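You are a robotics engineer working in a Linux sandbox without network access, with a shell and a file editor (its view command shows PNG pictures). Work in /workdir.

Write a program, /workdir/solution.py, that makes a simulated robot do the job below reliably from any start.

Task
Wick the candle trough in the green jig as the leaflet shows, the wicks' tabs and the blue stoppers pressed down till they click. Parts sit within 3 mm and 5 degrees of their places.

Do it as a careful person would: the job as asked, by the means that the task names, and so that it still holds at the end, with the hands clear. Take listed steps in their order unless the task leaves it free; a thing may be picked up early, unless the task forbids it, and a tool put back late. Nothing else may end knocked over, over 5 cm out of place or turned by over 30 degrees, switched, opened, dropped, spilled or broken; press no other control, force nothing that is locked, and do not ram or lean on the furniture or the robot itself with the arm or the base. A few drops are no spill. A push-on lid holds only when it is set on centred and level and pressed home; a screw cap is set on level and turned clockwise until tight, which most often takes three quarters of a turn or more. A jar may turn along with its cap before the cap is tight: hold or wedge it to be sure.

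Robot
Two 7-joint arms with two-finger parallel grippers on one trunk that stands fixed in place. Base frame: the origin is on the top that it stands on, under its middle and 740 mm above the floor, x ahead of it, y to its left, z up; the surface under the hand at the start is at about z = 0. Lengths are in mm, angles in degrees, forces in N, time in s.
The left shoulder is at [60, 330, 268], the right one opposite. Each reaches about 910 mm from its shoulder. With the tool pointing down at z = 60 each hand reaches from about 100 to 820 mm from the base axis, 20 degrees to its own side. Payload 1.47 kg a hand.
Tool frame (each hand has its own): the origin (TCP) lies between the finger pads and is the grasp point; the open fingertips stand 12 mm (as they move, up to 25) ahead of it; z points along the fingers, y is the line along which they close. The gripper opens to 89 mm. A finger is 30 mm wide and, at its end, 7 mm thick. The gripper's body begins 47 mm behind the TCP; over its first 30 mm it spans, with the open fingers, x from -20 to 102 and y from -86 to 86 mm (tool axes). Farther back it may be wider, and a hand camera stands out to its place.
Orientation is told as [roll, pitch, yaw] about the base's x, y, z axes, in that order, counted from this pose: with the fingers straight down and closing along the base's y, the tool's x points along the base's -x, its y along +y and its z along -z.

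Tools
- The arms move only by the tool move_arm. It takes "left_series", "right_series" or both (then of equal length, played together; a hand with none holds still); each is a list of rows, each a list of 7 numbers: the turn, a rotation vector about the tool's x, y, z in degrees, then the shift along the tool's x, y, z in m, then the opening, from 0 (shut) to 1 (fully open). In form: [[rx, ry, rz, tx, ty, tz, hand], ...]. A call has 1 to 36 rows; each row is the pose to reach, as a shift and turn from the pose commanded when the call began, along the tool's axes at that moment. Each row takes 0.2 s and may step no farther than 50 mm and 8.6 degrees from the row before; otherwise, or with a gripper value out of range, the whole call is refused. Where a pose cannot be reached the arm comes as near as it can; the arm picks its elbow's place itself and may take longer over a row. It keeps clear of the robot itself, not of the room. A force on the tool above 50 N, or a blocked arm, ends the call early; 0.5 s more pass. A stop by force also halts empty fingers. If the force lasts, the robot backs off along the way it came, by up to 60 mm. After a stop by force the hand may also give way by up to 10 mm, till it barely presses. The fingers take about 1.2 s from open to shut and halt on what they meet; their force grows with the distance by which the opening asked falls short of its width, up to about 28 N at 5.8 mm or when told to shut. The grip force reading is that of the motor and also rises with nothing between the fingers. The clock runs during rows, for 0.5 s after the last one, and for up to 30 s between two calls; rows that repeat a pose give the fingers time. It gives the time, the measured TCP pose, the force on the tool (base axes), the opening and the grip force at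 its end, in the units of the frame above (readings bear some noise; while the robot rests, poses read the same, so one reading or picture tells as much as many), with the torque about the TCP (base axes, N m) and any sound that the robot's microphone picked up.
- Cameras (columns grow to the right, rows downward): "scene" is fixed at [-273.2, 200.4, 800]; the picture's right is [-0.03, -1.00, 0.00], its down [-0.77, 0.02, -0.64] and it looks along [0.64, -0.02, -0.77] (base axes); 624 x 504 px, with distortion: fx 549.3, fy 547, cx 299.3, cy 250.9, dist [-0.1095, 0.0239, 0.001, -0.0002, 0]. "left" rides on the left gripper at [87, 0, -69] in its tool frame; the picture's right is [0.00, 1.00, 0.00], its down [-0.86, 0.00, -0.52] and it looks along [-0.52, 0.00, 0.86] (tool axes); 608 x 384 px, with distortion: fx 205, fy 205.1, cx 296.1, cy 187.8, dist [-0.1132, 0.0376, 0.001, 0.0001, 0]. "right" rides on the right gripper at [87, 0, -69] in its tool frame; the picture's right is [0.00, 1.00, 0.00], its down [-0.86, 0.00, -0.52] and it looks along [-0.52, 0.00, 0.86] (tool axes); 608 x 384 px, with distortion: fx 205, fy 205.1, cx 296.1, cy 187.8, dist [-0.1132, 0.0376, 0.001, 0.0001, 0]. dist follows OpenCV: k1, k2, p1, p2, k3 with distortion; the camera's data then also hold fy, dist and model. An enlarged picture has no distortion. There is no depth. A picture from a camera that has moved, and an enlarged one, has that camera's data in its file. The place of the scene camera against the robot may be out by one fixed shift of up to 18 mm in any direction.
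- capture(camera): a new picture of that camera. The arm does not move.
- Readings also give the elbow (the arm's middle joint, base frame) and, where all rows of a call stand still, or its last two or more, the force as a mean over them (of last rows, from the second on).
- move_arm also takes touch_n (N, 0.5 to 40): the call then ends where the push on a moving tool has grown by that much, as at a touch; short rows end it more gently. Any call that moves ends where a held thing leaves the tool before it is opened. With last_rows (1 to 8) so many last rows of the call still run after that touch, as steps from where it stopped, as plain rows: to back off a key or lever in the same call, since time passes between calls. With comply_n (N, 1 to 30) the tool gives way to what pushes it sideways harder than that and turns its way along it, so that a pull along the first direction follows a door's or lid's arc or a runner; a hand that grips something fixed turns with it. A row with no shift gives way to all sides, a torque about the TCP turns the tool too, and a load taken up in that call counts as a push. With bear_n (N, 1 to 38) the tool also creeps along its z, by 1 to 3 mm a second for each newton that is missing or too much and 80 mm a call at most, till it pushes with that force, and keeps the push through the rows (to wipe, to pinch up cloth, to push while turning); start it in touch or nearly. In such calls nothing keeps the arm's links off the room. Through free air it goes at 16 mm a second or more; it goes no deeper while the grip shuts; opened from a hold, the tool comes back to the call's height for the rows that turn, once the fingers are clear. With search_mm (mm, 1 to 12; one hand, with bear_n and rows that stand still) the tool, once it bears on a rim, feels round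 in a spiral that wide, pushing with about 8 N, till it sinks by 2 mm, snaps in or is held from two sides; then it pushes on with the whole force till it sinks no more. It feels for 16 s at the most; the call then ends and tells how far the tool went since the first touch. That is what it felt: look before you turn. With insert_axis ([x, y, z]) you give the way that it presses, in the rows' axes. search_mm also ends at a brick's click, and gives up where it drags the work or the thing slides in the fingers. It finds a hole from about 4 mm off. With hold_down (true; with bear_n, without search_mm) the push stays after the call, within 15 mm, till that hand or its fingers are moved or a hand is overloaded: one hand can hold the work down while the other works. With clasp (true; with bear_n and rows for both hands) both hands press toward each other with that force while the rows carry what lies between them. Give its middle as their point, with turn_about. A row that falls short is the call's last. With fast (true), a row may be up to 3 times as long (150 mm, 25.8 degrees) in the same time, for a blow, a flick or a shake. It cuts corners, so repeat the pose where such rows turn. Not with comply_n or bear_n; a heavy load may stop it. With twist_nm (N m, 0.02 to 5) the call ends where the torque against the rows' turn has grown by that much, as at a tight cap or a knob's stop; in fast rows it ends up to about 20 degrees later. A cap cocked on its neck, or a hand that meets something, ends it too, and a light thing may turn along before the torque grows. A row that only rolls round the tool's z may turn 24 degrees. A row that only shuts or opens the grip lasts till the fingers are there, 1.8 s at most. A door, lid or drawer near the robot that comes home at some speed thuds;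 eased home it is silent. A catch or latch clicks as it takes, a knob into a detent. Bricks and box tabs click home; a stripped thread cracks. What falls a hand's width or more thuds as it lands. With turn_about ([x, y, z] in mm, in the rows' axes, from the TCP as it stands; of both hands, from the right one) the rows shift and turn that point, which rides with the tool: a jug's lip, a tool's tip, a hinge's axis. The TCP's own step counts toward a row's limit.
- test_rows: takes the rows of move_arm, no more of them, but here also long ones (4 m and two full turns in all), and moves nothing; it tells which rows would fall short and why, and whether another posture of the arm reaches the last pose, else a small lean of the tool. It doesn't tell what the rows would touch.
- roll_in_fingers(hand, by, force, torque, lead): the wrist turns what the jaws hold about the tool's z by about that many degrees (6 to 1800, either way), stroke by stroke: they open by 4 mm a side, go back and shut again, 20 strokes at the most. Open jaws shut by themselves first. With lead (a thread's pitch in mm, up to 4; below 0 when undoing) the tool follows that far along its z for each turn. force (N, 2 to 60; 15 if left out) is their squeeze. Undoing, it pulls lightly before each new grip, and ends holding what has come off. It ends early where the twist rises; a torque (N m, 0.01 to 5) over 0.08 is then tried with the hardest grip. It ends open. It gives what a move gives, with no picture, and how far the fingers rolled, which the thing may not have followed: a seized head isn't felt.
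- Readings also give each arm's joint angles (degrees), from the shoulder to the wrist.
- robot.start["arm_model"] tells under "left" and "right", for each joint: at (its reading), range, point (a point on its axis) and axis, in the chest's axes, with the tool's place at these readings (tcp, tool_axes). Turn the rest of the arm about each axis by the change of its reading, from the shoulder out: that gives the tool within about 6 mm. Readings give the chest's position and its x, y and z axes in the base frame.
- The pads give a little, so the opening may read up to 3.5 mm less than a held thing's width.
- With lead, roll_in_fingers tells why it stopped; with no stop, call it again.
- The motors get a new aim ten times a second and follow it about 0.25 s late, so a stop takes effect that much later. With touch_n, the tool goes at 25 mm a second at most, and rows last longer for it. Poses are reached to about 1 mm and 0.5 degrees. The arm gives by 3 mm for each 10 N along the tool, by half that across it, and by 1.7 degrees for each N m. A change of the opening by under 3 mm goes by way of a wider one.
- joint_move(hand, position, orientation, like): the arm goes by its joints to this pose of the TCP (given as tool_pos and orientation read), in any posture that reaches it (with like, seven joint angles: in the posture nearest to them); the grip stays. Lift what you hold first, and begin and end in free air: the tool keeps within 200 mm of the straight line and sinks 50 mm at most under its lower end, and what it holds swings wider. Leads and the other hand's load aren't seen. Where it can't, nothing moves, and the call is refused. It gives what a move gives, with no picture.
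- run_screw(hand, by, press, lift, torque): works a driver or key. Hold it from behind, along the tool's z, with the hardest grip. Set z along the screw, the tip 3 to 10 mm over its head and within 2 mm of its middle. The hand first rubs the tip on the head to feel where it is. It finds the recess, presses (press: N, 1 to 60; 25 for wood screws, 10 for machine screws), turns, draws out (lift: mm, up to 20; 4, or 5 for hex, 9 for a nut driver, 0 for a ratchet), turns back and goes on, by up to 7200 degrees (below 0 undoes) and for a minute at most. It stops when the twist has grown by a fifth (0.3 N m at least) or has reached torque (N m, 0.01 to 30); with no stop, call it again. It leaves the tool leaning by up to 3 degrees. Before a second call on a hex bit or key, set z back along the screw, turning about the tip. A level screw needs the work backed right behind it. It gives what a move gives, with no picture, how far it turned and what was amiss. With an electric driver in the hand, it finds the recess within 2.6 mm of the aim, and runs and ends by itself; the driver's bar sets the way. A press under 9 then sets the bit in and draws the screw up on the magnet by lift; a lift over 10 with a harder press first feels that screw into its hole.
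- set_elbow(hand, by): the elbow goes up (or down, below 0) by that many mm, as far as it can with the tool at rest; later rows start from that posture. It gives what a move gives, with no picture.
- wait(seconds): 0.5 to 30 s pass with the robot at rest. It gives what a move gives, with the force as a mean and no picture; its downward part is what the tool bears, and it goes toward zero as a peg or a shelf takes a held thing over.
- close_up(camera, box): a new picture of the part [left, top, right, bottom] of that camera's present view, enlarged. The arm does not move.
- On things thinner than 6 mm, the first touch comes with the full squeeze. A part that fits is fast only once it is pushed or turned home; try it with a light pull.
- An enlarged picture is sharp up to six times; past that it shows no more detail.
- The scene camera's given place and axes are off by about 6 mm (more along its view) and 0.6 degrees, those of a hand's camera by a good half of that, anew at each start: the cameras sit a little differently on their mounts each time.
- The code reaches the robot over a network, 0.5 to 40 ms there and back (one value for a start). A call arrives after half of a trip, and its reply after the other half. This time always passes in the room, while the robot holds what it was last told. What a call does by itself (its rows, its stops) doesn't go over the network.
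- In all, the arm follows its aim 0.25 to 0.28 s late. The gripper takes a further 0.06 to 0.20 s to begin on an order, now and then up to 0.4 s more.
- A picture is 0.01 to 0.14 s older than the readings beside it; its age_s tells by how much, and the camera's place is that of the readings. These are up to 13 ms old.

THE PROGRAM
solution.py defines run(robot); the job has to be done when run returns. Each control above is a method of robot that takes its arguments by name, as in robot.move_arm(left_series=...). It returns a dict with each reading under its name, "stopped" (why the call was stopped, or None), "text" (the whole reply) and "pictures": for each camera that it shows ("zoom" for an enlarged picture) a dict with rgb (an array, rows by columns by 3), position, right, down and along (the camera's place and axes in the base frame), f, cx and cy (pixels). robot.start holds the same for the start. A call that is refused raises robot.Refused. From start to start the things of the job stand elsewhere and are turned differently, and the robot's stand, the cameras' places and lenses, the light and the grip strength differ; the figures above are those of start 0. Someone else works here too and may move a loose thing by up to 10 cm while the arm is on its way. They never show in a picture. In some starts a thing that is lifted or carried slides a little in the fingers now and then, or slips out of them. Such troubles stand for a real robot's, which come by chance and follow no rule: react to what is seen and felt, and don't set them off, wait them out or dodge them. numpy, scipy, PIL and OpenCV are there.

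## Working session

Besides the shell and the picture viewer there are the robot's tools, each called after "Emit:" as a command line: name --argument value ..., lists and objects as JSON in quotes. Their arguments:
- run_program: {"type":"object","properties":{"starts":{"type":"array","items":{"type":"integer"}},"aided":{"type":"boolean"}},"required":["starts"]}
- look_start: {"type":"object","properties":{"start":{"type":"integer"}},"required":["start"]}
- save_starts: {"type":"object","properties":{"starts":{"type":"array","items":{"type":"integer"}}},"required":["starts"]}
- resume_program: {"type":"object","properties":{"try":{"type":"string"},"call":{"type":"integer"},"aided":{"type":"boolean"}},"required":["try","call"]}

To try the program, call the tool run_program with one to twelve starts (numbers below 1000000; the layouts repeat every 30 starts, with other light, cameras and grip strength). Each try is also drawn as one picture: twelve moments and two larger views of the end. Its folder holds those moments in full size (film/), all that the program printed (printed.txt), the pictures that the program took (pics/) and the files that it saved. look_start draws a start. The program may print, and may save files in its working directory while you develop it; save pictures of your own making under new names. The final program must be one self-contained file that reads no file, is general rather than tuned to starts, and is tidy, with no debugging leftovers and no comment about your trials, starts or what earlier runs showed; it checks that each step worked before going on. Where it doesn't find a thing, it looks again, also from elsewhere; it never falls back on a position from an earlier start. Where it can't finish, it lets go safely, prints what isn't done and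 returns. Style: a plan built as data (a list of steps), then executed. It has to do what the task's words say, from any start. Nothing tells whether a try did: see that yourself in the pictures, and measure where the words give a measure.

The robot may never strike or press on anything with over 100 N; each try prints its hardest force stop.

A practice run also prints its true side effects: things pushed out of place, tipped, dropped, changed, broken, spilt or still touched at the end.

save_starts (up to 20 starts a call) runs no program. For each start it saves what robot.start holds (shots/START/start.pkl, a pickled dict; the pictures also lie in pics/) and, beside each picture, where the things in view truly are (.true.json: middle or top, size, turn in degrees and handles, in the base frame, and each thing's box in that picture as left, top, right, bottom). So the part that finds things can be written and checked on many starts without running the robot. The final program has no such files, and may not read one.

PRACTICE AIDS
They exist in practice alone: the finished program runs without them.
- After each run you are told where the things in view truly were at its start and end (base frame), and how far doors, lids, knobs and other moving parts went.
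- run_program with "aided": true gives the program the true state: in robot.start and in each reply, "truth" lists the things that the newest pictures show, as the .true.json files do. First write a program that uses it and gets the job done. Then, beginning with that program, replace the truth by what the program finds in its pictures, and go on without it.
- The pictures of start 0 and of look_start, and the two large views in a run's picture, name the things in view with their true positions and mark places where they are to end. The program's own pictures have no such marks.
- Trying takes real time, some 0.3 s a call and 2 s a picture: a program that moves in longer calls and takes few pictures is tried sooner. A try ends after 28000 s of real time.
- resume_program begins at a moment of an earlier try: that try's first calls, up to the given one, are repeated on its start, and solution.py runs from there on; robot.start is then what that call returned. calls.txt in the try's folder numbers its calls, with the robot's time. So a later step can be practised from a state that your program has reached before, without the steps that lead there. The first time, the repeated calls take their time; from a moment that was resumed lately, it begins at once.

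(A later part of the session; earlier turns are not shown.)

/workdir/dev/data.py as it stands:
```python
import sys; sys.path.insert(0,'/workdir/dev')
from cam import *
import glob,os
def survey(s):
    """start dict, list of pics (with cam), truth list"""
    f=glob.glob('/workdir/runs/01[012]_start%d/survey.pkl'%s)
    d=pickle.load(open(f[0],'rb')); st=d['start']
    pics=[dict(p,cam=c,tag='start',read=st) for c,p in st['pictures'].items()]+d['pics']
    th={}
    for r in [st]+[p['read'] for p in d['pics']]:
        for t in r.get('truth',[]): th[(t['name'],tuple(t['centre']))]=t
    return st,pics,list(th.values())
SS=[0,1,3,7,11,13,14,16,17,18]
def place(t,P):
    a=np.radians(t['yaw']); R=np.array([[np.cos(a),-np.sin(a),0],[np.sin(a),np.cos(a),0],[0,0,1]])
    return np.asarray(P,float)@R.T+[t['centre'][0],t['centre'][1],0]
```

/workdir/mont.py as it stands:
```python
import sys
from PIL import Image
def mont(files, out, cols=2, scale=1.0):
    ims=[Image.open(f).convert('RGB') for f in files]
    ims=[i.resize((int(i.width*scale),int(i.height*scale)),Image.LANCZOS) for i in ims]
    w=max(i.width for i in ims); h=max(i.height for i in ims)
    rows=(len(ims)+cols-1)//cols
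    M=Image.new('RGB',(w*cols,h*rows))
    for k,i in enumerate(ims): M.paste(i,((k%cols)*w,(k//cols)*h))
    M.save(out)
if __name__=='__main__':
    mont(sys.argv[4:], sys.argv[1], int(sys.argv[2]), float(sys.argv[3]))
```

```bash
cd /workdir; cat parts/p6_hand.py parts/p7_cell.py dev/debug.py
```

```text
# ---------------------------------------------------------------- one hand

FULL_OPENING = 89.0
BALL = np.vstack([ring(np.cos(a), np.sin(a))[::4] for a in np.radians([-70, -35, 0, 35, 70])])


class Slipped(Trouble):
    """The held thing has left the fingers."""


class Hand:
    """Moves one arm, keeps track of its commanded pose and takes its pictures."""

    def __init__(self, cell, side):
        self.cell, self.robot, self.side = cell, cell.robot, side
        self.chain = Chain(self.robot.start, side)
        self.note(self.robot.start)
        self.aim, self.opening, self.load = self.tool, FULL_OPENING, None
        picture = self.robot.start["pictures"][side]
        camera = pose(picture["position"])
        camera[:3, :3] = Rotation.from_matrix(np.transpose([picture[k] for k in ("right", "down", "along")])).as_matrix()
        self.eye, self.mount = Eye(), inv(self.tool) @ camera
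        self.lens = View(picture, self.eye, camera)

    def note(self, reply):
        turn = Rotation.from_euler("xyz", reply[self.side + "_orientation"], degrees=True).as_rotvec(degrees=True)
        self.tool = pose(reply[self.side + "_tool_pos"], turn) @ FINGERS_DOWN
        self.joints = np.array(reply[self.side + "_joint angles"], float)
        self.width, self.force = reply[self.side + "_gripper_width"], np.array(reply[self.side + "_force"])

    def call(self, control, **arguments):
        """Runs one of the robot's controls and says why it stopped, if it did."""
        reply = control(**arguments)
        for hand in self.cell.hands:
            hand.note(reply)
        self.cell.sounds += re.findall("snap|pop", "".join(re.findall("^heard.*", reply["text"], re.MULTILINE)))
        if self.load and ("left the tool" in (reply["stopped"] or "") or self.width < self.load.kind.width / 2 - 0.2):
            self.aim = self.tool
            self.load.place, self.load.state = self.tool @ self.load.in_hand, "lost"
            name, self.load = self.load.name, None
            raise Slipped(f"the {name} left the fingers")
        return reply["stopped"]

    def rows(self, goal, step):
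        """Rows along the straight way to goal that ease into it."""
        change = inv(self.aim) @ goal
        length = max(norm(change[:3, 3]), 4 * norm(turn_of(change)), 1e-6)
        left, stride = [0.0], min(1.0, step)
        while left[-1] + stride < length:
            left.append(left[-1] + stride)
            stride = min(2 * stride, step)
        whole = np.r_[turn_of(change), change[:3, 3] / 1000]
        return [[*(whole * (1 - rest / length)).tolist(), self.opening / FULL_OPENING] for rest in left[::-1]]

    def glide(self, goal, step=25.0, touch=None, give=False):
        """Goes straight to goal by up to step mm a row; true if a push of touch N ended that early."""
        start = self.aim
        step = max(step, max(apart(start, goal), 4 * norm(turn_of(inv(start) @ goal))) / 30)
        options = {"touch_n": touch} if touch else {}
        stopped = self.call(self.robot.move_arm, **{self.side + "_series": self.rows(goal, step)}, **options)
        if stopped and "as was asked" in stopped:
            way, change = goal[:3, 3] - start[:3, 3], inv(start) @ goal
            share = np.clip((self.tool - start)[:3, 3] @ way / max(way @ way, 1e-6), 0, 1)
            self.aim = start @ pose(share * change[:3, 3], share * turn_of(change))
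            return True
        if stopped or apart(self.tool, goal) > (12 if touch or give else 6):
            self.aim = self.tool
            raise Trouble(f"the {self.side} hand did not get where it was sent ({stopped or 'out of reach'})")
        self.aim = goal
        return False

    def settle(self, goal):
        """Nudges the hand till it reads as right over goal, since the joints stick and slip by a millimetre."""
        for count in range(8):
            error = (goal - self.tool)[:2, 3]
            if norm(error) < 0.35:
                return
            lead = np.clip((self.aim - goal)[:2, 3] + 0.6 * error, -1, 1)
            self.glide(flat(*lead, 0.3 * (count % 2)) @ goal, 2, give=True)

    def rise(self, height, step=25.0):
        """Goes straight up to that height, unless it is there already."""
        if height > self.aim[2, 3]:
            self.glide(raised(self.aim, height - self.aim[2, 3]), step)

    def can_glide(self, *goals):
        """Whether the arm, as it stands, can go straight through these poses."""
        changes = [inv(self.aim) @ goal for goal in goals]
        rows = [[*turn_of(c).tolist(), *(c[:3, 3] / 1000).tolist(), self.opening / FULL_OPENING] for c in changes]
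        return "fall short" not in " ".join(self.robot.test_rows(**{self.side + "_series": rows}))

    def grip(self, opening):
        self.opening = opening
        self.call(self.robot.move_arm, **{self.side + "_series": [[0, 0, 0, 0, 0, 0, opening / FULL_OPENING]]})

    def balls(self):
        """The balls of the hand and of what it holds."""
        balls = hand_balls(self.width)
        if self.load:
            own = np.array(self.load.kind.balls, float)
            balls = np.vstack([balls, np.column_stack([moved(self.load.in_hand, own[:, :3]), own[:, 3]])])
        return balls

    def travel(self, joints):
        """Goes to a posture along a free way, in short hops so that the robot keeps to that way."""
        route = self.chain.route(self.joints, joints, self.balls(), self.cell.space(self))
        for start, end in zip(route, route[1:]):
            hops = 1 + int(max(abs(end - start)[:6].max() / 40, abs(end - start)[6] / 120))
            for posture in np.linspace(start, end, hops + 1)[1:]:
                goal = self.chain.forward(posture)[0]
                angles = Rotation.from_matrix((goal @ FINGERS_DOWN)[:3, :3]).as_euler("xyz", degrees=True)
                try:
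                    stopped = self.call(self.robot.joint_move, hand=self.side, position=goal[:3, 3].tolist(),
                                        orientation=angles.tolist(), like=posture.tolist())
                except self.robot.Refused as refusal:
                    raise Trouble(f"the {self.side} arm's move was refused: {refusal}") from None
                self.aim = self.tool if stopped else goal
                if stopped:
                    raise Trouble(f"the {self.side} arm was stopped: {stopped}")

    def reach(self, tracks, extra=0.0, balls=None, usable=None):
        """Goes to the start of the best of some tracks and returns its index."""
        balls = hand_balls(self.opening) if balls is None else balls
        cost, joints = self.chain.postures(np.array(tracks), balls, self.cell.space(self), self.joints)
        cost, reason = cost + extra, f"the {self.side} hand can't get there"
        for index in np.argsort(cost)[:5]:
            if np.isinf(cost[index]):
                break
            try:
                self.travel(joints[index, 0])
            except Slipped:
                raise
            except Trouble as trouble:
                reason = str(trouble)
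                continue
            if len(tracks[index]) == 1 or self.can_glide(*tracks[index][1:]):
                return index
        raise Trouble(reason)

    def look(self, points=None):
        """A picture from where the hand is: enlarged round some points, or the whole view."""
        self.call(self.robot.wait, seconds=1.0)
        low, high = np.zeros(2), self.lens.size
        if points is not None:
            pixels = self.lens.project(points, self.tool @ self.mount @ self.eye.fix)[0]
            size = np.clip(np.ptp(pixels, axis=0) + 12, self.lens.size / 6, self.lens.size)
            low = np.clip((pixels.min(0) + pixels.max(0) - size) / 2, 0, self.lens.size - size)
            high = low + size
        if ((high - low) / self.lens.size).max() > 0.6:
            picture = self.robot.capture(camera=self.side)["pictures"][self.side]
        else:
            box_ = [int(value) for value in (*low, *high)]
            picture = self.robot.close_up(camera=self.side, box=box_)["pictures"]["zoom"]
        return View(picture, self.eye, self.tool @ self.mount, self.robot_parts())

    def robot_parts(self):
        """The convex parts of the robot that may show in this hand's picture."""
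        parts = [moved(self.tool, part) for part in finger_parts(self.width)]
        parts += [moved(inv(to_local), (box(*zip(-half, half))[:, None] + radius * BALL).reshape(-1, 3))
                  for to_local, half, radius in STAND]
        for hand in self.cell.hands:
            centres, radii = hand.chain.balls(hand.joints, hand_balls(hand.width))
            count = 13 if hand is self else len(radii)
            parts += [centre + radius * BALL for centre, radius in zip(centres[0, :count], radii)]
        return parts


# ---------------------------------------------------------------- the things and where they are

# width: between the fingers; opening: to take it; release: to let it go; floor: height of the fingertips over its foot;
# turns: in how many steps it may be turned; balls: x, y, z, radius that fill it.
Kind = namedtuple("Kind", "width height opening release floor turns balls")
KINDS = {
    "trough": Kind(56, 46, 84, 70, 14, 2, [(x, 0, 23, 34) for x in (-66, -33, 0, 33, 66)]),
    "wick": Kind(2.5, WICK_LENGTH, 24, 16, 66, 12, [(0, 0, 4, 10), (0, 0, 25, 4), (0, 0, 45, 4)]),
    "bar": Kind(22, 8, 46, 30, -4, 2, [(x, 0, 4, 12) for x in np.linspace(-105, 105, 13)]),
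    "stopper": Kind(15, 13, 34, 24, 2, 12, [(0, 0, 4, 10)]),
}


class Thing:
    """state is "loose", "held", "lost" or "seated"."""

    def __init__(self, name, place, holder=None):
        self.name, self.place, self.holder, self.state = name, place, holder, "loose"
        self.kind, self.shape, self.in_hand = KINDS.get(name), SHAPES[name], None

    def bodies(self):
        return bodies(self.name, self.place)

    def solids(self):
        parts = self.shape[0][1] + self.shape[0][2]
        return [solid(self.place @ pose((part.min(0) + part.max(0)) / 2), np.ptp(part, axis=0) / 2) for part in parts]

    def corners(self, margin):
        """The corners of a box round it, in its own frame."""
        points = np.vstack(self.shape[0][1] + self.shape[0][2])
        return box(*zip(points.min(0) - (margin, margin, 0), points.max(0) + (margin, margin, 0)))

    def surroundings(self, margin):
        return moved(self.place, self.corners(margin))


class Cell:
    """The robot's hands and what is known of the bench."""

    def __init__(self, robot):
        self.robot, self.things, self.walls, self.sounds, self.active = robot, [], [], [], None
        self.hands = [Hand(self, side) for side in ("left", "right")]

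    def all(self, name, *states):
        return [thing for thing in self.things if thing.name == name and (not states or thing.state in states)]

    def one(self, name):
        return self.all(name)[0]

    def shift(self, thing, place):
        """Notes a thing's new place; what stands in it goes along."""
        place = max((place, place @ flat(yaw=180)), key=lambda each: each[:3, 0] @ thing.place[:3, 0])
        for each in self.things:
            if each.holder is thing:
                each.place = place @ inv(thing.place) @ each.place
        thing.place = place

    def space(self, hand, alone=False):
        """The obstacles for a hand; the other arm is among them unless alone."""
        face = self.one("leaflet").place @ pose((0, -96, 0), (55, 0, 0))
        large = [*self.walls, solid(face @ flat(0, 162, -75), (215, 162, 75), 8)]
        if not alone:
            other = self.hands[hand is self.hands[0]]
            centres, radii = other.chain.balls(other.joints, hand_balls(other.width))
            large += [solid(pose(centre), (0, 0, 0), radius + 5) for centre, radius in zip(centres[0], radii)
                      if radius > 15]
        small = [solid(flat(z=-500), (3000, 3000, 500))]
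        small += [part for thing in self.things if thing.state in ("loose", "seated") and thing.name != "leaflet"
                  for part in thing.solids()]
        return Space(large, small)

    def hiding(self, *names):
        """The parts of those things that may hide another."""
        return [part for name in names for thing in self.all(name, "loose", "seated") for part in thing.bodies()]

    def survey(self):
        """Raises both hands, tips their cameras towards the robot and finds everything roughly."""
        views = []
        for change in (flat(z=-60), flat(z=-246) @ pose(turn=(0, 45, 0)) @ flat(z=246)):
            shares = np.linspace(0, 1, 9)[1:]
            pivot = flat(z=-246) if norm(turn_of(change)) else np.eye(4)
            swing = inv(pivot) @ change @ pivot
            steps = [pivot @ pose(k * swing[:3, 3], k * turn_of(swing)) @ inv(pivot) for k in shares]
            rows = [[*turn_of(step).tolist(), *(step[:3, 3] / 1000).tolist(), 1.0] for step in steps]
            self.hands[0].call(self.robot.move_arm, left_series=rows, right_series=rows)
            views += [hand.look() for hand in self.hands]
        for hand in self.hands:
            hand.aim = hand.tool
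            hand.eye.tune(np.vstack([view.rgb for view in views if view.eye is hand.eye]))
        for view in views:
            view.classify()
        self.map_bench(Survey(views))
        survey = Survey(views, self.hiding("leaflet"))
        for name in ("jig", "trough", "bar"):
            place = survey.find(PATTERNS[name], self.bench_top(20))[0][1]
            self.things.append(Thing(name, raised(place, 12 if name == "bar" else 0)))
        places = [place for _, place in survey.find(PATTERNS["holder"], self.bench_top(20), 2)]
        blue = survey.votes("blue", 22)
        places.sort(key=lambda place: blue[within(place, (65, 20))].sum())
        for name, height, place in zip(("wick", "stopper"), (6, 14), places):
            holder = Thing(name + " holder", place)
            self.things += [holder] + [Thing(name, place @ flat(x, 0, height), holder) for x in SLOTS]

    def map_bench(self, survey):
        """Finds the bench top, the walls that stand at its sides, and the leaflet."""
        self.bench, self.half = survey.bench()
        wall, seen = survey.votes("wall", 0), survey.votes(None, 0)
        for turn, (ahead, across) in zip((0, 90, 180, 270), (self.half, self.half[::-1]) * 2):
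            edge = self.bench @ flat(yaw=turn) @ flat(ahead)
            strip = within(edge @ flat(110), (80, across))
            if wall[strip].sum() >= 0.6 * seen[strip].sum():
                self.walls.append(solid(edge @ flat(500), (500, 3000, 3000)))
        place = survey.find(PATTERNS["leaflet"], self.bench_top(70), turns=360)[0][1]
        self.things.append(Thing("leaflet", place))

    def bench_top(self, margin):
        return within(self.bench, self.half - margin)

    def in_sight(self, hand, tools, point):
        """Whether the hand's camera, at these tool poses, would see a point past the mast and the leaflet."""
        cameras = (np.array(tools) @ hand.mount)[:, None, :3, 3]
        rays = point + np.linspace(0.05, 1, 20)[:, None] * (cameras - point)
        return distance(STAND + self.space(hand, True).large, rays).min(1) > 6

    def use(self, hand):
        """Makes a hand the working one: the other steps aside, and its camera is calibrated on the jig."""
        if self.active is not hand:
            self.park(self.hands[hand is self.hands[0]])
            self.active = hand
        if not hand.eye.calibrated:
            self.calibrate(hand)

    def park(self, hand):
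        """Draws an arm up and away from the work."""
        chain, balls = hand.chain, hand.balls()
        postures = np.array([[turn, lean, 0, bend, 0, 90, hand.joints[6]] for turn in range(-150, 151, 15)
                             for lean, bend in ((-45, 130), (-40, 105), (-30, 70), (-15, 45))], float)
        work = np.array([thing.place[:3, 3] + z * UP for thing in self.things if thing.kind for z in (200, 450)]
                        + [self.one("jig").place[:3, 3] + z * UP for z in (200, 450)])
        centres = chain.balls(postures, balls)[0]
        away = norm(centres[:, 13:, None] - work, axis=3).min((1, 2))
        spread = norm((centres - chain.foot)[..., :2], axis=2).max(1)
        free = chain.clearance(postures, balls, self.space(hand))
        score = np.minimum(away, 380) + 4 * np.minimum(free, 50) - 0.4 * spread
        score -= 0.3 * abs(postures - hand.joints).sum(1)
        for index in np.argsort(-score)[:6]:
            try:
                if free[index] > 15:
                    return hand.travel(postures[index])
            except Trouble:
                continue

    def lookouts(self, hand, point, away, yaws, tilts=(0, 20)):
        """Tool poses from which the hand's camera sees a point from that far away, clear of the fingers."""
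        seen = hand.mount[:3, 3] + away * np.array([-0.26, 0, 0.966])
        tools = [flat(*point, yaw) @ pose(turn=(0, tilt, 0)) @ FINGERS_DOWN @ pose(-seen)
                 for yaw in yaws for tilt in tilts]
        return [[tool] for tool, free in zip(tools, self.in_sight(hand, tools, point)) if free]

    def visit(self, hand, point, away, yaws, tilts=(0, 20)):
        """Brings the camera to the best lookout; false if there is none."""
        tracks = self.lookouts(hand, point, away, yaws, tilts)
        try:
            return bool(tracks) and hand.reach(tracks) >= 0
        except Slipped:
            raise
        except Trouble:
            return False

    def calibrate(self, hand):
        """Views the jig from all round, which tells both where it is and how the camera sits."""
        jig, views = self.one("jig"), []
        hand.grip(FULL_OPENING)
        yaws = np.arange(0, 360, 60) + yaw_of(jig.place)
        tracks = np.array([self.lookouts(hand, jig.place[:3, 3] + 300 * UP, 0, [yaw], (0,)) or [[hand.tool]]
                           for yaw in yaws])[:, 0]
        rolls = hand.chain.postures(tracks, hand.balls(), Space([], []), hand.joints)[1][:, 0, 6]
        order = np.argsort(rolls * (1 if hand.joints[6] < 0 else -1))
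        for count, yaw in enumerate(yaws[order]):
            away, tilts = (280, (15, 25)) if count % 2 else (205, (0, -10))
            point, near = jig.place[:3, 3] + 20 * UP, yaw + np.array([0, -20, 20])
            if self.visit(hand, point, away, near, tilts) or self.visit(hand, point, away + 60, near, (0, 20, 40)):
                views.append(hand.look(jig.surroundings(10)))
        hiding = self.hiding("trough", "bar", "leaflet")
        place, match = fit(jig.shape, jig.place, views, reach=16, hiding=hiding, calibrate=True) if views else (0, 0)
        if len(views) < 3 or match < 0.5:
            hand.eye.fix = np.eye(4)
            raise Trouble(f"the {hand.side} camera can't make out the jig")
        jig.place, hand.eye.calibrated = place, True


# ======== development wrapper (not part of the solution)
import time as _time, pickle as _pickle, traceback as _tb, builtins as _b
np.set_printoptions(suppress=True, precision=2, linewidth=200)
_log = open('log.txt', 'w'); _T0 = _time.time(); _N = [0, 0]; _TRUTH = [[]]
def _say(*a):
    _b.print('%4.0f' % (_time.time() - _T0), *a, file=_log, flush=True)
def print(*a):
    _b.print(*a); _say('##', *a)
def _show(T): return '%s y%.1f l%.1f' % (T[:3, 3], yaw_of(T), lean_of(T))
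def _draw(view, shape, place, hiding=()):
    im = np.ascontiguousarray(np.clip(view.rgb, 0, 255).astype('u1')[:, :, ::-1])
    pts, nrm, found, st = find_edges(view, place, shape, view.sight(hiding), 0.6, False)
    if len(pts):
        px = view.project(moved(place, pts))[0]; e = abs(((px - found) * nrm).sum(1))
        for a, s, x in zip(px, st, e): cv2.circle(im, tuple((a * 16).astype(int).tolist()), 10, (0, 255, 0) if s > .2 and x < 1.5 else (0, 0, 255), -1, 16, 4)
    return im
_fit = fit
def fit(shape, guess, views, play=FLAT, reach=12.0, hiding=(), pivot=None, calibrate=False):
    place, match = _fit(shape, guess, views, play, reach, hiding, pivot, calibrate)
    name = ([k for k, v in SHAPES.items() if v is shape or v[0] is shape[0] or v[-1] is shape[0]] or ['other'])[0]
    _N[1] += 1
    _pickle.dump(dict(name=name, shape=shape, guess=guess, views=[v.number for v in views], play=play, reach=reach, hiding=hiding, pivot=pivot, place=place, fix=[v.eye.fix for v in views]), open('f%03d.pkl' % _N[1], 'wb'))
    for k, v in enumerate(views[:6]): cv2.imwrite('f%03d_%d.jpg' % (_N[1], k), _draw(v, shape, place, hiding), [1, 88])
    ref = inv(pivot) if pivot is not None else np.eye(4)
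    _say('  fit%03d' % _N[1], name, 'q%.2f' % match, _show(ref @ place), 'd', (ref @ place - ref @ guess)[:3, 3], ('CAL %s %s' % (views[0].eye.fix[:3, 3], turn_of(views[0].eye.fix)) if calibrate else ''))
    if play is SLIDING: print('slid?', name, (ref @ place - ref @ guess)[:3, 3], 'q%.2f' % match)
    return place, match
_vinit = View.__init__
def _view_init(self, picture, eye, mount, robot_parts=()):
    _vinit(self, picture, eye, mount, robot_parts)
    _N[0] += 1; self.number = _N[0]
    _pickle.dump((dict(picture, mount=mount, rgb=cv2.imencode('.png', picture['rgb'])[1]), eye.cast, eye.fix, [np.asarray(p, 'f4') for p in robot_parts]), open('v%03d.pkl' % _N[0], 'wb'))
View.__init__ = _view_init
class _Spy:
    def __init__(s, robot): s._r = robot; s.start = robot.start; s.Refused = robot.Refused; s.n = 0
    def __getattr__(s, name):
        def call(**kw):
            s.n += 1
            try: r = getattr(s._r, name)(**kw)
            except s.Refused as e:
                _say(s.n, name, 'REFUSED', e); raise
            if 'truth' in r: _TRUTH[0] = r['truth']
            if 'pop' in r['text']: print('POP at call', s.n)
            if name in ('move_arm', 'joint_move'):
                h = kw.get('hand') or ('left' if 'left_series' in kw else 'right')
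                extra = [l for l in r['text'].split('\n') if not l.startswith(('left_', 'right_', 'chest', 'time_s', 'left joints', 'right joints', 'stopped'))]
                _say(s.n, name[:5], h[0], 't%.0f' % r['time_s'], r[h + '_tool_pos'], np.round(r[h + '_orientation']).astype(int), 'F', r[h + '_force'], 'w', r[h + '_gripper_width'],
                     ('q %s dq %.0f' % (np.round(r[h + '_joint angles']).astype(int), abs(np.array(kw['like']) - r[h + '_joint angles']).max()) if 'like' in kw else 'n%d' % len(kw[h + '_series'])),
                     'touch %s' % kw['touch_n'] if 'touch_n' in kw else '', 'STOP ' + r['stopped'][:40] if r['stopped'] else '', ' '.join(extra)[:150])
            elif name == 'test_rows' and 'fall short' in ' '.join(r): _say(s.n, name, r['text'][:300])
            return r
        return call
_run = run
def run(robot):
    try: _run(_Spy(robot))
    except Exception:
        print(_tb.format_exc()[-900:])
    print('real time %.0f' % (_time.time() - _T0))
```

```bash
cd /workdir; ls runs/028_start3 | head -20; tail -25 runs/028_start3/log.txt | cut -c1-220; echo; tail -18 runs/028_start5/log.txt | cut -c1-220; cat runs/028_start3/printed.txt
```

```text
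calls.txt
f001.pkl
f001_0.jpg
f001_1.jpg
f001_2.jpg
f001_3.jpg
f001_4.jpg
f001_5.jpg
f002.pkl
f002_0.jpg
f003.pkl
f003_0.jpg
f004.pkl
f004_0.jpg
f005.pkl
f005_0.jpg
f006.pkl
f006_0.jpg
f007.pkl
f007_0.jpg
 144 106 move_ l t148 [288.7, 164.3, 114.2] [   0    0 -165] F [1.0, -0.6, -1.0] w 2.3 n1   
 144 107 move_ l t149 [289.8, 164.5, 114.0] [   0    0 -165] F [0.6, -0.4, 0.5] w 2.3 n1   
 145 108 move_ l t149 [289.7, 164.5, 114.0] [   0    0 -165] F [0.2, -0.3, 0.4] w 2.3 n1   
 146 109 move_ l t150 [288.7, 164.2, 112.6] [   0    0 -165] F [-0.1, 0.4, -0.6] w 2.3 n2   
 147 110 move_ l t151 [289.1, 164.2, 111.8] [   0    0 -165] F [-0.7, 0.2, -0.2] w 2.3 n2   
 148 111 move_ l t152 [288.9, 164.2, 109.8] [   0    0 -165] F [-1.1, 0.1, 0.4] w 2.3 n2   
 149 112 move_ l t153 [289.2, 164.4, 108.9] [   0    0 -165] F [-0.4, 0.5, 0.6] w 2.3 n2   
 150 113 move_ l t154 [288.9, 164.5, 107.7] [   0    0 -165] F [-1.7, 0.7, 3.3] w 2.3 n2   heard: snap
 150 114 move_ l t155 [289.0, 164.6, 106.6] [   0    0 -165] F [0.2, 0.3, -0.4] w 16.1 n1   
 151 115 move_ l t158 [288.6, 165.2, 219.1] [   0    0 -165] F [-0.5, 0.1, 0.6] w 16.1 n9   
 152 ## STEP wick left 0
 152 116 move_ l t158 [288.6, 164.9, 218.6] [   0    0 -165] F [0.8, -0.4, -0.6] w 23.9 n1   
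 153 117 joint l t161 [152.0, -16.2, 211.6] [  0   0 164] F [0.6, 0.0, 0.3] w 23.9 q [ 65 -21   9 140   4  60  56] dq 3   
 155   fit016 wick holder q1.00 [151.41 -16.37   0.  ] y44.2 l0.0 d [0.07 0.31 0.  ] 
 155   fit017 wick q0.62 [150.52 -16.13   6.  ] y44.2 l0.0 d [-0.89  0.23  0.  ] 
 156 121 move_ l t165 [152.2, -16.4, 132.2] [  0   0 164] F [0.8, 0.6, 0.3] w 23.9 n7   
 158   fit018 wick holder q1.00 [151.21 -16.34   0.  ] y44.2 l0.0 d [-0.19  0.03  0.  ] 
 158   fit019 wick q0.62 [149.98 -16.09   6.  ] y44.2 l0.0 d [-1.23  0.25  0.  ] 
 159 124 move_ l t169 [151.6, -15.3, 95.9] [  0   0 164] F [0.2, 1.0, 0.5] w 23.9 n6 touch 5  
 161   fit020 wick holder q0.99 [150.98 -16.16   0.  ] y44.2 l0.0 d [-0.24  0.18  0.  ] 
 161   fit021 wick q0.68 [149.43 -15.87   6.  ] y44.2 l0.0 d [-1.55  0.29  0.  ] 
 162 127 move_ l t172 [151.6, -15.3, 95.9] [  0   0 164] F [-0.8, 0.6, 0.9] w 2.3 n1   
 163 128 move_ l t174 [152.0, -15.9, 197.2] [  0   0 164] F [0.4, 0.1, 0.4] w 0.2 n8  STOP stopped in row 8 (left hand): the held t 
 163 ## TROUBLE wick 0 the wick left the fingers
 166 ## real time 166

  36 19 joint l t30 [388.1, 230.9, 210.0] [ 0 15 24] F [0.5, -0.5, 0.3] w 88.5 q [  32  -15  -20  133    4   72 -144] dq 0   
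  39 22 joint l t34 [332.0, 238.7, 148.1] [ 0  0 84] F [-0.7, -0.4, -0.9] w 88.5 q [ 28 -31 -10 159  -6  52 -72] dq 0   
  43 25 joint l t38 [262.1, 199.4, 210.5] [   0   15 -176] F [-0.1, 1.1, -0.4] w 88.5 q [ 33 -62   8 167  -3  63  43] dq 1   
  47 28 joint l t41 [296.4, 190.4, 148.6] [   0    0 -156] F [0.0, 0.2, -0.3] w 88.5 q [ 26 -34   5 161   4  53  52] dq 2   
  50 31 joint l t45 [320.8, 137.6, 211.0] [  0  15 -96] F [0.0, 0.0, 0.0] w 88.5 q [ 21 -22  22 139  -5  70 126] dq 2   
  54   fit001 jig q0.96 [327.46 202.87   0.  ] y45.0 l0.0 d [-0.54 -1.13  0.  ] CAL [-1.45  0.95  0.13] [-0.28  0.   -0.17]
  55 34 move_ l t49 [320.7, 137.8, 210.7] [  0  15 -96] F [0.1, 0.4, 0.8] w 83.7 n1   
  57 35 joint l t50 [480.1, 202.1, 200.4] [  -4    2 -125] F [-0.4, 0.4, 0.1] w 83.7 q [ 13  -1   5 122  -3  63  74] dq 7   
  58 36 joint l t52 [604.2, 388.8, 150.5] [   0    0 -152] F [-0.4, -0.7, -0.4] w 83.7 q [ -8  19   3 106  -1  55  22] dq 1   
  60   fit002 trough q0.91 [606.08 387.91   0.  ] y29.7 l0.0 d [ 2.08 -0.09  0.  ] 
  61 40 move_ l t56 [605.6, 387.8, 79.4] [   0    0 -151] F [-0.7, 0.1, -0.3] w 83.7 n7   
  63   fit003 trough q0.83 [605.95 387.87   0.  ] y29.7 l0.0 d [-0.13 -0.04  0.  ] 
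  64 43 move_ l t60 [606.1, 387.9, 35.6] [   0    0 -151] F [-0.2, -0.1, 0.5] w 83.7 n6 touch 5  
  66   fit004 trough q0.90 [605.73 387.93   0.  ] y29.8 l0.0 d [-0.22  0.06  0.  ] 
  68 46 move_ l t64 [606.2, 388.0, 35.7] [   0    0 -150] F [0.0, 0.1, 3.3] w 56.0 n1   
  70 47 move_ l t66 [605.7, 387.8, 132.3] [   0    0 -150] F [0.5, -0.1, -0.1] w 0.0 n8  STOP stopped in row 8 (left hand): the held t 
  70 ## TROUBLE trough 0 the trough left the fingers
  73 ## real time 73
trough [0.36 0.08]
TROUBLE wick 0 the wick left the fingers
real time 166
```

```bash
cd /workdir; grep -n "POP" runs/028_start6/log.txt; awk '/ 225 /,/ 275 /' runs/028_start6/log.txt | cut -c1-200 | head -70; grep -n "slid" -B6 -A3 runs/028_start4/log.txt | cut -c1-200
```

```text
207: 308 ## POP at call 250
 225 177 joint l t233 [385.5, 331.6, 143.9] [ 0  0 60] F [0.0, -0.3, -1.0] w 22.2 q [  -7  -21    6  153    3   49 -122] dq 2   
 226 178 joint l t234 [327.3, 202.3, 149.4] [ 0  0 44] F [0.6, -0.1, -1.1] w 22.2 q [  17  -29    8  157    5   52 -115] dq 1   
 229   fit032 bar q0.94 [ 0.12  0.52 -3.41] y179.7 l0.0 d [ 0.1   0.53 -0.01] 
 230 182 move_ l t238 [326.9, 203.2, 130.9] [ 0  0 45] F [0.0, -1.1, -0.7] w 22.2 n5 touch 8  
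 236 183 move_ l t242 [327.0, 203.3, 91.9] [ 0  0 45] F [-0.7, 0.9, -0.9] w 22.2 n21 touch 8  
 240 184 move_ l t246 [327.5, 202.9, 79.6] [ 0  0 45] F [-0.2, 0.3, 0.6] w 22.2 n19 touch 8 STOP stopped in row 17 (left hand): the force 
 241 185 move_ l t247 [327.4, 203.1, 80.4] [ 0  0 45] F [-0.5, -0.1, -0.6] w 22.2 n2   
 242 186 move_ l t249 [327.5, 203.1, 80.4] [ 0  0 45] F [0.1, 0.3, -0.2] w 29.6 n1   
 245 187 move_ l t255 [327.5, 203.2, 149.2] [ 0  0 45] F [0.3, 0.0, -0.3] w 29.6 n31   
 246 188 joint l t256 [335.9, 229.7, 213.1] [ 0  0 70] F [0.2, 0.4, 0.9] w 29.6 q [  7 -36  12 151   8  64 -98] dq 1   
 248 191 joint l t260 [353.6, 212.9, 212.7] [ 0  0 19] F [0.7, -0.2, 1.3] w 29.6 q [  19  -30    3  147    2   63 -141] dq 3   
 250   fit033 jig q0.99 [327.48 202.71   0.  ] y44.3 l0.0 d [ 0.14 -0.14  0.  ] 
 250   fit034 trough q0.97 [327.28 203.62  12.  ] y44.3 l0.0 d [0.35 0.43 0.  ] 
 250   fit035 bar q0.99 [327.64 202.88  58.76] y44.1 l0.3 d [0.29 0.02 0.76] 
 251   fit036 tip q0.52 [288.49 163.63 107.05] y104.4 l0.0 d [ 0.86 -1.09  0.05] 
 251 ## tip [-55.2   -0.74 107.05]
 251   fit037 tip q0.80 [326.57 203.32 107.05] y104.4 l0.0 d [-0.37  0.13  0.05] 
 251 ## tip [ -0.23   1.07 107.05]
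 251   fit038 tip q0.40 [366.81 241.99 107.3 ] y104.4 l0.0 d [0.57 0.33 0.3 ] 
 251 ## tip [ 55.58   0.64 107.3 ]
 251 ## trough [0.49 0.79] bar [ 0.23  0.01 58.76]
 251 ## STEP stopper right 0
 253 194 joint l t265 [319.2, 33.5, 499.3] [-16 -19  -6] F [0.1, 0.4, 0.4] w 29.6 q [  47  -30    1  109    1   76 -140] dq 0   
 254 195 joint l t266 [137.2, 43.6, 760.0] [-37 -36 -23] F [0.9, -0.1, 0.5] w 29.6 q [  74  -30    0   70    0   90 -141] dq 0   
 254 196 move_ r t267 [347.5, -252.9, 760.2] [ 46 -23 -54] F [0.1, 1.5, -0.6] w 88.9 n1   
 255 197 joint r t269 [494.7, 15.7, 513.3] [ 19 -17 -13] F [0.5, -0.2, -1.0] w 88.9 q [  33    2    6   76   -1   77 -131] dq 5   
 256 198 joint r t271 [356.3, 216.1, 149.7] [ 0  0 24] F [-0.7, -0.3, 0.0] w 88.9 q [  61   34    1   83   -1   63 -142] dq 1   
 259 201 joint r t274 [389.0, 185.5, 211.1] [  0  15 -16] F [1.0, 0.7, 0.0] w 88.9 q [  53   34   -1   73   14   79 -116] dq 1   
 261 204 joint r t278 [345.6, 176.2, 148.7] [  0   0 -56] F [-0.2, 0.0, 0.0] w 88.9 q [ 62  26  -2  96   1  58 -64] dq 1   
 264 207 joint r t282 [299.7, 145.5, 210.9] [   0   15 -116] F [0.3, 0.0, -0.5] w 88.9 q [ 64   3  -1 121   1  41  -2] dq 1   
 267 210 joint r t285 [295.1, 200.6, 148.4] [   0    0 -176] F [-0.2, -0.2, 0.1] w 88.9 q [65 25  1 97 -1 58 63] dq 2   
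 270 213 joint r t288 [295.6, 237.2, 179.6] [  4   6 156] F [-0.1, 0.0, 0.3] w 88.9 q [69 35  1 76 -6 74 96] dq 0   
 270 214 joint r t290 [290.8, 255.6, 210.1] [  0  15 124] F [0.9, 0.5, 1.1] w 88.9 q [ 73  45   0  55 -12  91 130] dq 1   
 273   fit039 jig q0.96 [327.45 202.93   0.  ] y44.8 l0.0 d [0.1  0.07 0.  ] CAL [-4.17  1.9   4.51] [ 0.18 -0.32  0.23]
 274 217 move_ r t294 [291.0, 255.7, 210.6] [  0  15 124] F [0.7, 0.4, 0.1] w 34.4 n1   
 275 218 joint r t296 [195.7, 222.2, 195.0] [  1  10 128] F [0.0, 0.0, -0.1] w 34.4 q [ 76  27   4  86  -9  76 134] dq 1   
60- 117 85 move_ l t115 [161.8, 14.6, 97.0] [  0   0 -40] F [-0.3, -0.1, 0.2] w 2.4 n1   
61- 119 86 move_ l t117 [161.8, 14.6, 197.3] [  0   0 -40] F [-0.1, -0.2, 0.0] w 2.4 n8   
62- 120 87 joint l t118 [219.6, 113.7, 221.0] [  0   5 -12] F [-0.9, -0.1, 0.4] w 2.4 q [  51  -37    0  150    3   71 -142] dq 1   
63- 121 88 joint l t120 [289.7, 165.3, 219.2] [ 0  0 16] F [0.5, -0.5, -0.1] w 2.4 q [  30  -38    4  151    3   67 -132] dq 0   
64- 123   fit014 wick q0.98 [ -1.7    0.49 -72.95] y-120.7 l0.1 d [-2.95  0.36  0.05] 
65- 124   fit015 wick q0.98 [  0.52   0.52 -68.83] y-120.7 l0.6 d [-0.73  0.39  4.17] 
66: 124 ## slid? wick [-0.73  0.39  4.17] q0.98
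67- 127 92 move_ l t127 [289.4, 165.3, 110.7] [ 0  1 15] F [0.6, -0.6, 0.6] w 2.4 n9 touch 8  
68- 128 93 move_ l t128 [289.5, 165.2, 110.9] [ 0  1 15] F [-0.5, 0.2, 0.3] w 2.4 n1   
69- 129 94 move_ l t128 [289.5, 165.2, 110.8] [ 0  1 15] F [0.2, -0.1, -0.3] w 2.4 n1   
```

```bash
cd /workdir; sed -n 50,85p runs/028_start4/log.txt | cut -c1-170; sed -n 192,222p runs/028_start6/log.txt | cut -c1-170; python mont.py v/a.png 2 1 runs/028_start4/f014_0.jpg runs/028_start4/f015_0.jpg
```

```text
 107 74 joint l t102 [279.8, 92.4, 212.1] [  0   0 -10] F [-0.1, -0.5, -0.1] w 24.4 q [  43  -28    4  146    2   62 -144] dq 1   
 108 75 joint l t104 [161.5, 12.2, 211.7] [  0   0 -40] F [-0.1, 1.4, 0.2] w 24.4 q [  67  -26    5  144    2   62 -150] dq 0   
 109   fit008 wick holder q0.99 [204.   29.5   0. ] y20.5 l0.0 d [0.  1.5 0. ] 
 110   fit009 wick q0.87 [162.54  12.26   6.  ] y20.5 l0.0 d [ 0.69 -1.48  0.  ] 
 111 79 move_ l t108 [161.7, 13.8, 132.5] [  0   0 -39] F [-0.2, 0.2, 0.4] w 24.4 n7   
 113   fit010 wick holder q0.71 [203.87  29.99   0.  ] y20.0 l0.0 d [-0.13  0.49  0.  ] 
 113   fit011 wick q0.88 [162.55  12.23   6.  ] y20.0 l0.0 d [ 0.96 -2.38  0.  ] 
 115 82 move_ l t112 [161.8, 14.6, 96.8] [  0   0 -40] F [-0.1, 0.0, 0.9] w 24.4 n6 touch 5  
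 116   fit012 wick holder q0.64 [203.5   30.46   0.  ] y19.4 l0.0 d [-0.38  0.47  0.  ] 
 116   fit013 wick q0.87 [162.65  11.83   6.  ] y19.4 l0.0 d [ 1.6  -3.67  0.  ] 
 117 85 move_ l t115 [161.8, 14.6, 97.0] [  0   0 -40] F [-0.3, -0.1, 0.2] w 2.4 n1   
 119 86 move_ l t117 [161.8, 14.6, 197.3] [  0   0 -40] F [-0.1, -0.2, 0.0] w 2.4 n8   
 120 87 joint l t118 [219.6, 113.7, 221.0] [  0   5 -12] F [-0.9, -0.1, 0.4] w 2.4 q [  51  -37    0  150    3   71 -142] dq 1   
 121 88 joint l t120 [289.7, 165.3, 219.2] [ 0  0 16] F [0.5, -0.5, -0.1] w 2.4 q [  30  -38    4  151    3   67 -132] dq 0   
 123   fit014 wick q0.98 [ -1.7    0.49 -72.95] y-120.7 l0.1 d [-2.95  0.36  0.05] 
 124   fit015 wick q0.98 [  0.52   0.52 -68.83] y-120.7 l0.6 d [-0.73  0.39  4.17] 
 124 ## slid? wick [-0.73  0.39  4.17] q0.98
 127 92 move_ l t127 [289.4, 165.3, 110.7] [ 0  1 15] F [0.6, -0.6, 0.6] w 2.4 n9 touch 8  
 128 93 move_ l t128 [289.5, 165.2, 110.9] [ 0  1 15] F [-0.5, 0.2, 0.3] w 2.4 n1   
 129 94 move_ l t128 [289.5, 165.2, 110.8] [ 0  1 15] F [0.2, -0.1, -0.3] w 2.4 n1   
 129 95 move_ l t129 [289.4, 166.3, 110.9] [ 0  1 16] F [-0.2, -0.7, 0.3] w 2.4 n1   
 130 96 move_ l t130 [289.4, 166.2, 110.9] [ 0  1 15] F [0.6, -0.4, 1.0] w 2.4 n1   
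 131 97 move_ l t130 [289.4, 165.1, 110.1] [ 0  1 15] F [0.0, 0.5, 0.1] w 2.4 n1   
 132 98 move_ l t131 [289.1, 166.4, 109.9] [ 0  1 16] F [-0.8, -1.2, 0.7] w 2.4 n1   
 132 99 move_ l t132 [289.3, 165.1, 110.3] [ 0  1 16] F [-0.5, -0.3, -0.1] w 2.4 n1   
 133 100 move_ l t133 [289.1, 166.0, 110.0] [ 0  1 16] F [-0.8, -0.6, 0.7] w 2.4 n1   
 134 101 move_ l t134 [289.1, 165.8, 109.5] [ 0  1 15] F [-0.9, -0.5, 0.9] w 2.4 n2   
 135 102 move_ l t135 [289.4, 165.5, 108.4] [ 0  1 16] F [-0.5, 0.0, 0.3] w 2.4 n2   heard: snap
 136 103 move_ l t136 [289.7, 165.5, 107.9] [ 0  1 15] F [-0.2, 0.0, -0.8] w 16.1 n1   
 137 104 move_ l t138 [289.1, 165.7, 218.1] [ 0  1 15] F [-0.9, -0.4, 0.1] w 16.1 n9   
 137 ## STEP wick left 0
 138 105 move_ l t140 [289.2, 165.7, 218.1] [ 0  1 15] F [-0.6, -0.1, -0.6] w 24.1 n1   
 139 106 joint l t141 [202.6, 30.3, 211.6] [  0   0 -10] F [-1.0, 0.2, -0.4] w 24.1 q [  56  -26    8  145    4   62 -129] dq 1   
 141   fit016 wick holder q1.00 [203.78  29.33   0.  ] y20.9 l0.0 d [ 0.29 -1.13  0.  ] 
 141   fit017 wick q0.93 [204.09  29.09   6.  ] y20.9 l0.0 d [ 0.31 -0.24  0.  ] 
 142 110 move_ l t145 [203.9, 29.7, 132.8] [ 0  0 -9] F [-0.4, -0.1, 0.5] w 24.1 n7   
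 292   fit047 tip q0.96 [288.03 163.68 107.  ] y-15.7 l0.0 d [ 0.25 -1.67  0.  ] 
 293 235 move_ r t315 [288.1, 162.9, 140.6] [  0   0 104] F [0.4, -0.2, -0.3] w 14.2 n6 touch 8  
 294 236 move_ r t315 [287.9, 162.9, 139.4] [  0   0 104] F [-0.5, 0.0, -0.3] w 14.2 n1   
 295 237 move_ r t316 [287.9, 162.9, 138.4] [  0   0 104] F [-0.7, -0.6, -0.1] w 14.2 n1   
 296 238 move_ r t317 [287.9, 162.6, 137.4] [  0   0 104] F [0.4, -0.5, -0.3] w 14.2 n1   
 297 239 move_ r t318 [288.1, 164.0, 138.0] [  0   0 104] F [-0.2, -0.3, -0.5] w 24.3 n1   
 297 240 move_ r t319 [287.9, 163.2, 155.0] [  0   0 104] F [-0.1, 0.0, -0.2] w 24.3 n5   
 298 241 move_ r t320 [287.9, 163.2, 155.0] [  0   0 104] F [-0.1, 0.0, 0.2] w 8.2 n1   
 299 242 joint r t322 [287.9, 163.7, 164.6] [  0   0 104] F [0.4, -0.2, 0.4] w 8.2 q [ 61  18   4 105  -2  57 142] dq 0   
 303 244 move_ r t327 [288.3, 164.2, 111.9] [  0   0 104] F [0.4, -0.3, -0.3] w 8.2 n27 touch 4  
 303 245 move_ r t328 [288.4, 163.2, 110.9] [  0   0 104] F [-1.0, -0.5, 0.2] w 8.2 n2   
 304 246 move_ r t329 [288.5, 164.3, 109.0] [  0   0 104] F [-0.1, -0.4, 0.4] w 8.2 n2   
 305 247 move_ r t330 [288.3, 164.2, 107.5] [  0   0 104] F [-0.6, 1.5, -0.2] w 8.2 n2   
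 306 248 move_ r t331 [288.1, 163.1, 105.4] [  0   0 104] F [-0.3, -0.3, 0.4] w 8.2 n2   
 307 249 move_ r t332 [288.4, 163.8, 105.3] [  0   0 104] F [0.0, -0.2, 0.2] w 8.2 n2   
 308 ## POP at call 250
 308 250 move_ r t333 [288.4, 164.1, 104.0] [  0   0 104] F [-0.7, -1.6, 3.0] w 8.2 n2   heard: pop, snap
 312 251 move_ r t340 [288.1, 164.1, 165.0] [  0   0 104] F [-0.1, 0.3, -0.1] w 8.2 n31   
 312 252 move_ r t341 [288.1, 164.1, 164.9] [  0   0 104] F [0.3, 0.1, -0.4] w 0.0 n1   
 313 253 joint r t342 [287.0, 165.2, 164.8] [  0   0 104] F [-0.3, 0.1, -0.6] w 0.0 q [ 61  18   4 105  -2  57 142] dq 0   
 316 255 move_ r t345 [287.7, 164.9, 138.7] [  0   0 104] F [0.5, -0.1, -0.2] w 0.0 n14 touch 4  
 316 256 move_ r t346 [287.5, 165.0, 137.4] [  0   0 104] F [0.7, 0.3, -0.4] w 0.0 n2   
 317 257 move_ r t347 [287.5, 164.8, 136.4] [  0   0 104] F [0.2, 0.3, -0.4] w 0.0 n2   
 318 258 move_ r t348 [287.2, 164.8, 135.2] [  0   0 104] F [0.6, 0.7, -0.5] w 0.0 n2   
 318 259 move_ r t349 [287.6, 164.5, 132.9] [  0   0 104] F [-0.9, 0.0, -0.1] w 0.0 n2   
 319 260 move_ r t350 [287.4, 164.6, 132.0] [  0   0 104] F [0.5, 1.0, 1.1] w 0.0 n2   
 321 261 move_ r t351 [287.6, 165.0, 131.4] [  0   0 104] F [-0.8, 1.2, 0.5] w 0.0 n2   
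 322 262 move_ r t352 [287.6, 165.4, 131.4] [  0   0 104] F [-0.8, -1.6, 3.9] w 0.0 n2   heard: snap
 326 263 move_ r t356 [287.8, 164.9, 164.0] [  0   0 104] F [-0.2, -1.0, 0.4] w 0.0 n19   
 326 ## STEP stopper right 0
 327 264 move_ r t358 [287.8, 164.9, 163.9] [  0   0 104] F [0.1, 0.4, -0.3] w 34.1 n1   
```

View /workdir/v/a.png

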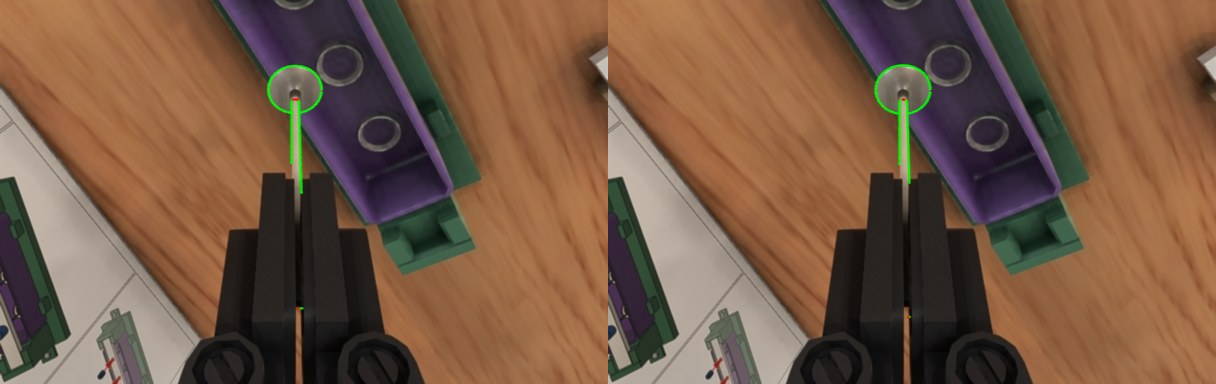

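```bash
cd /workdir; python mont.py v/a.png 3 1 runs/028_start4/f008_0.jpg runs/028_start4/f010_0.jpg runs/028_start4/f012_0.jpg runs/028_start4/f009_0.jpg runs/028_start4/f011_0.jpg runs/028_start4/f013_0.jpg runs/028_start3/f016_0.jpg runs/028_start3/f019_0.jpg runs/028_start3/f021_0.jpg; cat dev/full.py
```

```text
import sys,time,pickle,glob,os
sys.path.insert(0,'/workdir/dev')
import data as _data
exec(''.join(open(f).read() for f in sorted(glob.glob('/workdir/parts/p*.py'))))
np.set_printoptions(suppress=True,precision=2,linewidth=190)
def show(T): return '%s yaw %.2f lean %.2f'%(T[:3,3],yaw_of(T),lean_of(T))
class Fake:
    Refused=KeyError
    def __init__(s,start): s.start=start
_C=pickle.load(open('/workdir/dev/coarse.pkl','rb'))
def mkcell(s):
    st,pics,T=_data.survey(s); B,half,out=_C[s]; get=lambda n:[o[2] for o in out if o[0]==n][0]
    cell=Cell(Fake(st)); cell.bench,cell.half=B,half
    def tr(n,z=0):
        c=[flat(*t['centre'][:2],z,t['yaw']) for t in T if t['name']==n]
        if c: return c[0]
        if n.endswith('holder'):
            P=np.array([t['centre'][:2] for t in T if t['name']==('trough wick' if n[0]=='w' else 'wick stopper')]); return min([o[2] for o in out if o[0]=='holder'],key=lambda H:norm(H[:2,3]-P.mean(0)))
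        return raised(get(n.split()[-1]),z)
    L=tr('leaflet'); L0=get('leaflet')
    if L[:3,1]@L0[:3,1]<0: L=L@flat(yaw=180)
    cell.things=[Thing('leaflet',L),Thing('jig',get('jig')),Thing('trough',tr('candle trough')),Thing('bar',tr('centring bar',12))]
    for name,h in(('wick',6),('stopper',14)):
        H=Thing(name+' holder',tr(name+' holder')); cell.things+=[H]+[Thing(name,H.place@flat(x,0,h),H) for x in SLOTS]
    fw=L[:3,1]; ax=np.argmax(abs(fw@B[:3,:2])); sg=np.sign(fw@B[:3,ax]); n=B[:3,ax]*sg; l=np.cross(UP,n)
    for d,h in((n,half[ax]),(l,half[1-ax])): cell.walls.append(solid(flat(*(B[:3,3]+d*(h+500))[:2],yaw=np.degrees(np.arctan2(d[1],d[0]))),(500,3000,3000)))
    return cell
def cam_of(p):
    M=np.eye(4); M[:3]=np.column_stack([p[k] for k in('right','down','along','position')]); return M
def getview(R,n,fix=None):
    pic,cast,f,parts=pickle.load(open('%s/v%03d.pkl'%(R,n),'rb')); e=Eye(); e.cast=cast; e.fix=f if fix is None else fix
    return View(dict(pic,rgb=cv2.imdecode(pic['rgb'],1)),e,pic['mount'] if 'mount' in pic else cam_of(pic),parts)
def getfit(R,n):
    d=pickle.load(open('%s/f%03d.pkl'%(R,n),'rb')); d['V']=[getview(R,k,f) for k,f in zip(d['views'],d['fix'])]; return d
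def tile(ims,cols,name='a'):
    h=max(i.shape[0] for i in ims); w=max(i.shape[1] for i in ims)
    ims=[np.pad(i,((0,h-i.shape[0]),(0,w-i.shape[1]),(0,0))) for i in ims]; ims+=[ims[0]*0]*(-len(ims)%cols)
    cv2.imwrite('/workdir/v/%s.png'%name,np.vstack([np.hstack(ims[i:i+cols]) for i in range(0,len(ims),cols)]))
def survey_views(s):
    st,pics,T=_data.survey(s); cell=Cell(Fake(st)); V=[]
    for tag in('up','pitch'):
        P={p['cam']:p for p in pics if p['tag']==tag}
        for h in cell.hands:
            h.tool=cam_of(P[h.side])@inv(h.mount); h.joints=h.chain.solve(h.tool[None],h.joints[None],30)[0][0]
        V+=[View(P[h.side],h.eye,cam_of(P[h.side]),h.robot_parts()) for h in cell.hands]
    for h in cell.hands: h.eye.tune(np.vstack([v.rgb for v in V if v.eye is h.eye]))
    for v in V: v.classify()
    return cell,V,T
def draw(view, shape, place, hiding=()):
    im = np.ascontiguousarray(np.clip(view.rgb, 0, 255).astype('u1')[:, :, ::-1])
    pts, nrm, found, st = find_edges(view, place, shape, view.sight(hiding), 0.6, False)
    if len(pts):
        px = view.project(moved(place, pts))[0]; e = abs(((px - found) * nrm).sum(1))
        for a, s, x in zip(px, st, e): cv2.circle(im, tuple((a * 16).astype(int).tolist()), 10, (0, 255, 0) if s > .2 and x < 1.5 else (0, 0, 255), -1, 16, 4)
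    return im
def refit(R,n,**kw):
    d=getfit(R,n); shape=kw.pop('shape',SHAPES[d['name']] if len(d['shape'])==len(SHAPES.get(d['name'],[])) else d['shape'])
    a=dict(play=d['play'],reach=d['reach'],hiding=d['hiding'],pivot=d['pivot']); a.update(kw); t0=time.time()
    P,q=fit(shape,d['guess'],d['V'],**a); ref=inv(d['pivot']) if d['pivot'] is not None else np.eye(4)
    print(n,d['name'],'q%.2f'%q,show(ref@P),'d',(ref@P-ref@d['guess'])[:3,3],'%.1fs'%(time.time()-t0))
    return draw(d['V'][0],shape,P,a['hiding'])
def crop(view,shape,place,centre,half=60,k=4,hiding=()):
    im=np.ascontiguousarray(np.clip(view.rgb*1.3,0,255).astype('u1')[:,:,::-1]); p=view.project(np.array([centre],float))[0][0]
    c=cv2.resize(cv2.getRectSubPix(im,(2*half+1,2*half+1),tuple(map(float,p))),None,fx=k,fy=k,interpolation=cv2.INTER_CUBIC)
    pts,nrm,found,st=find_edges(view,place,shape,view.sight(hiding),0.6,False)
    if len(pts):
        for a in view.project(moved(place,pts))[0]: cv2.circle(c,tuple((((a-p+half+.5)*k-.5)*16).astype(int).tolist()),14,(0,255,0),-1,16,4)
    return c
```

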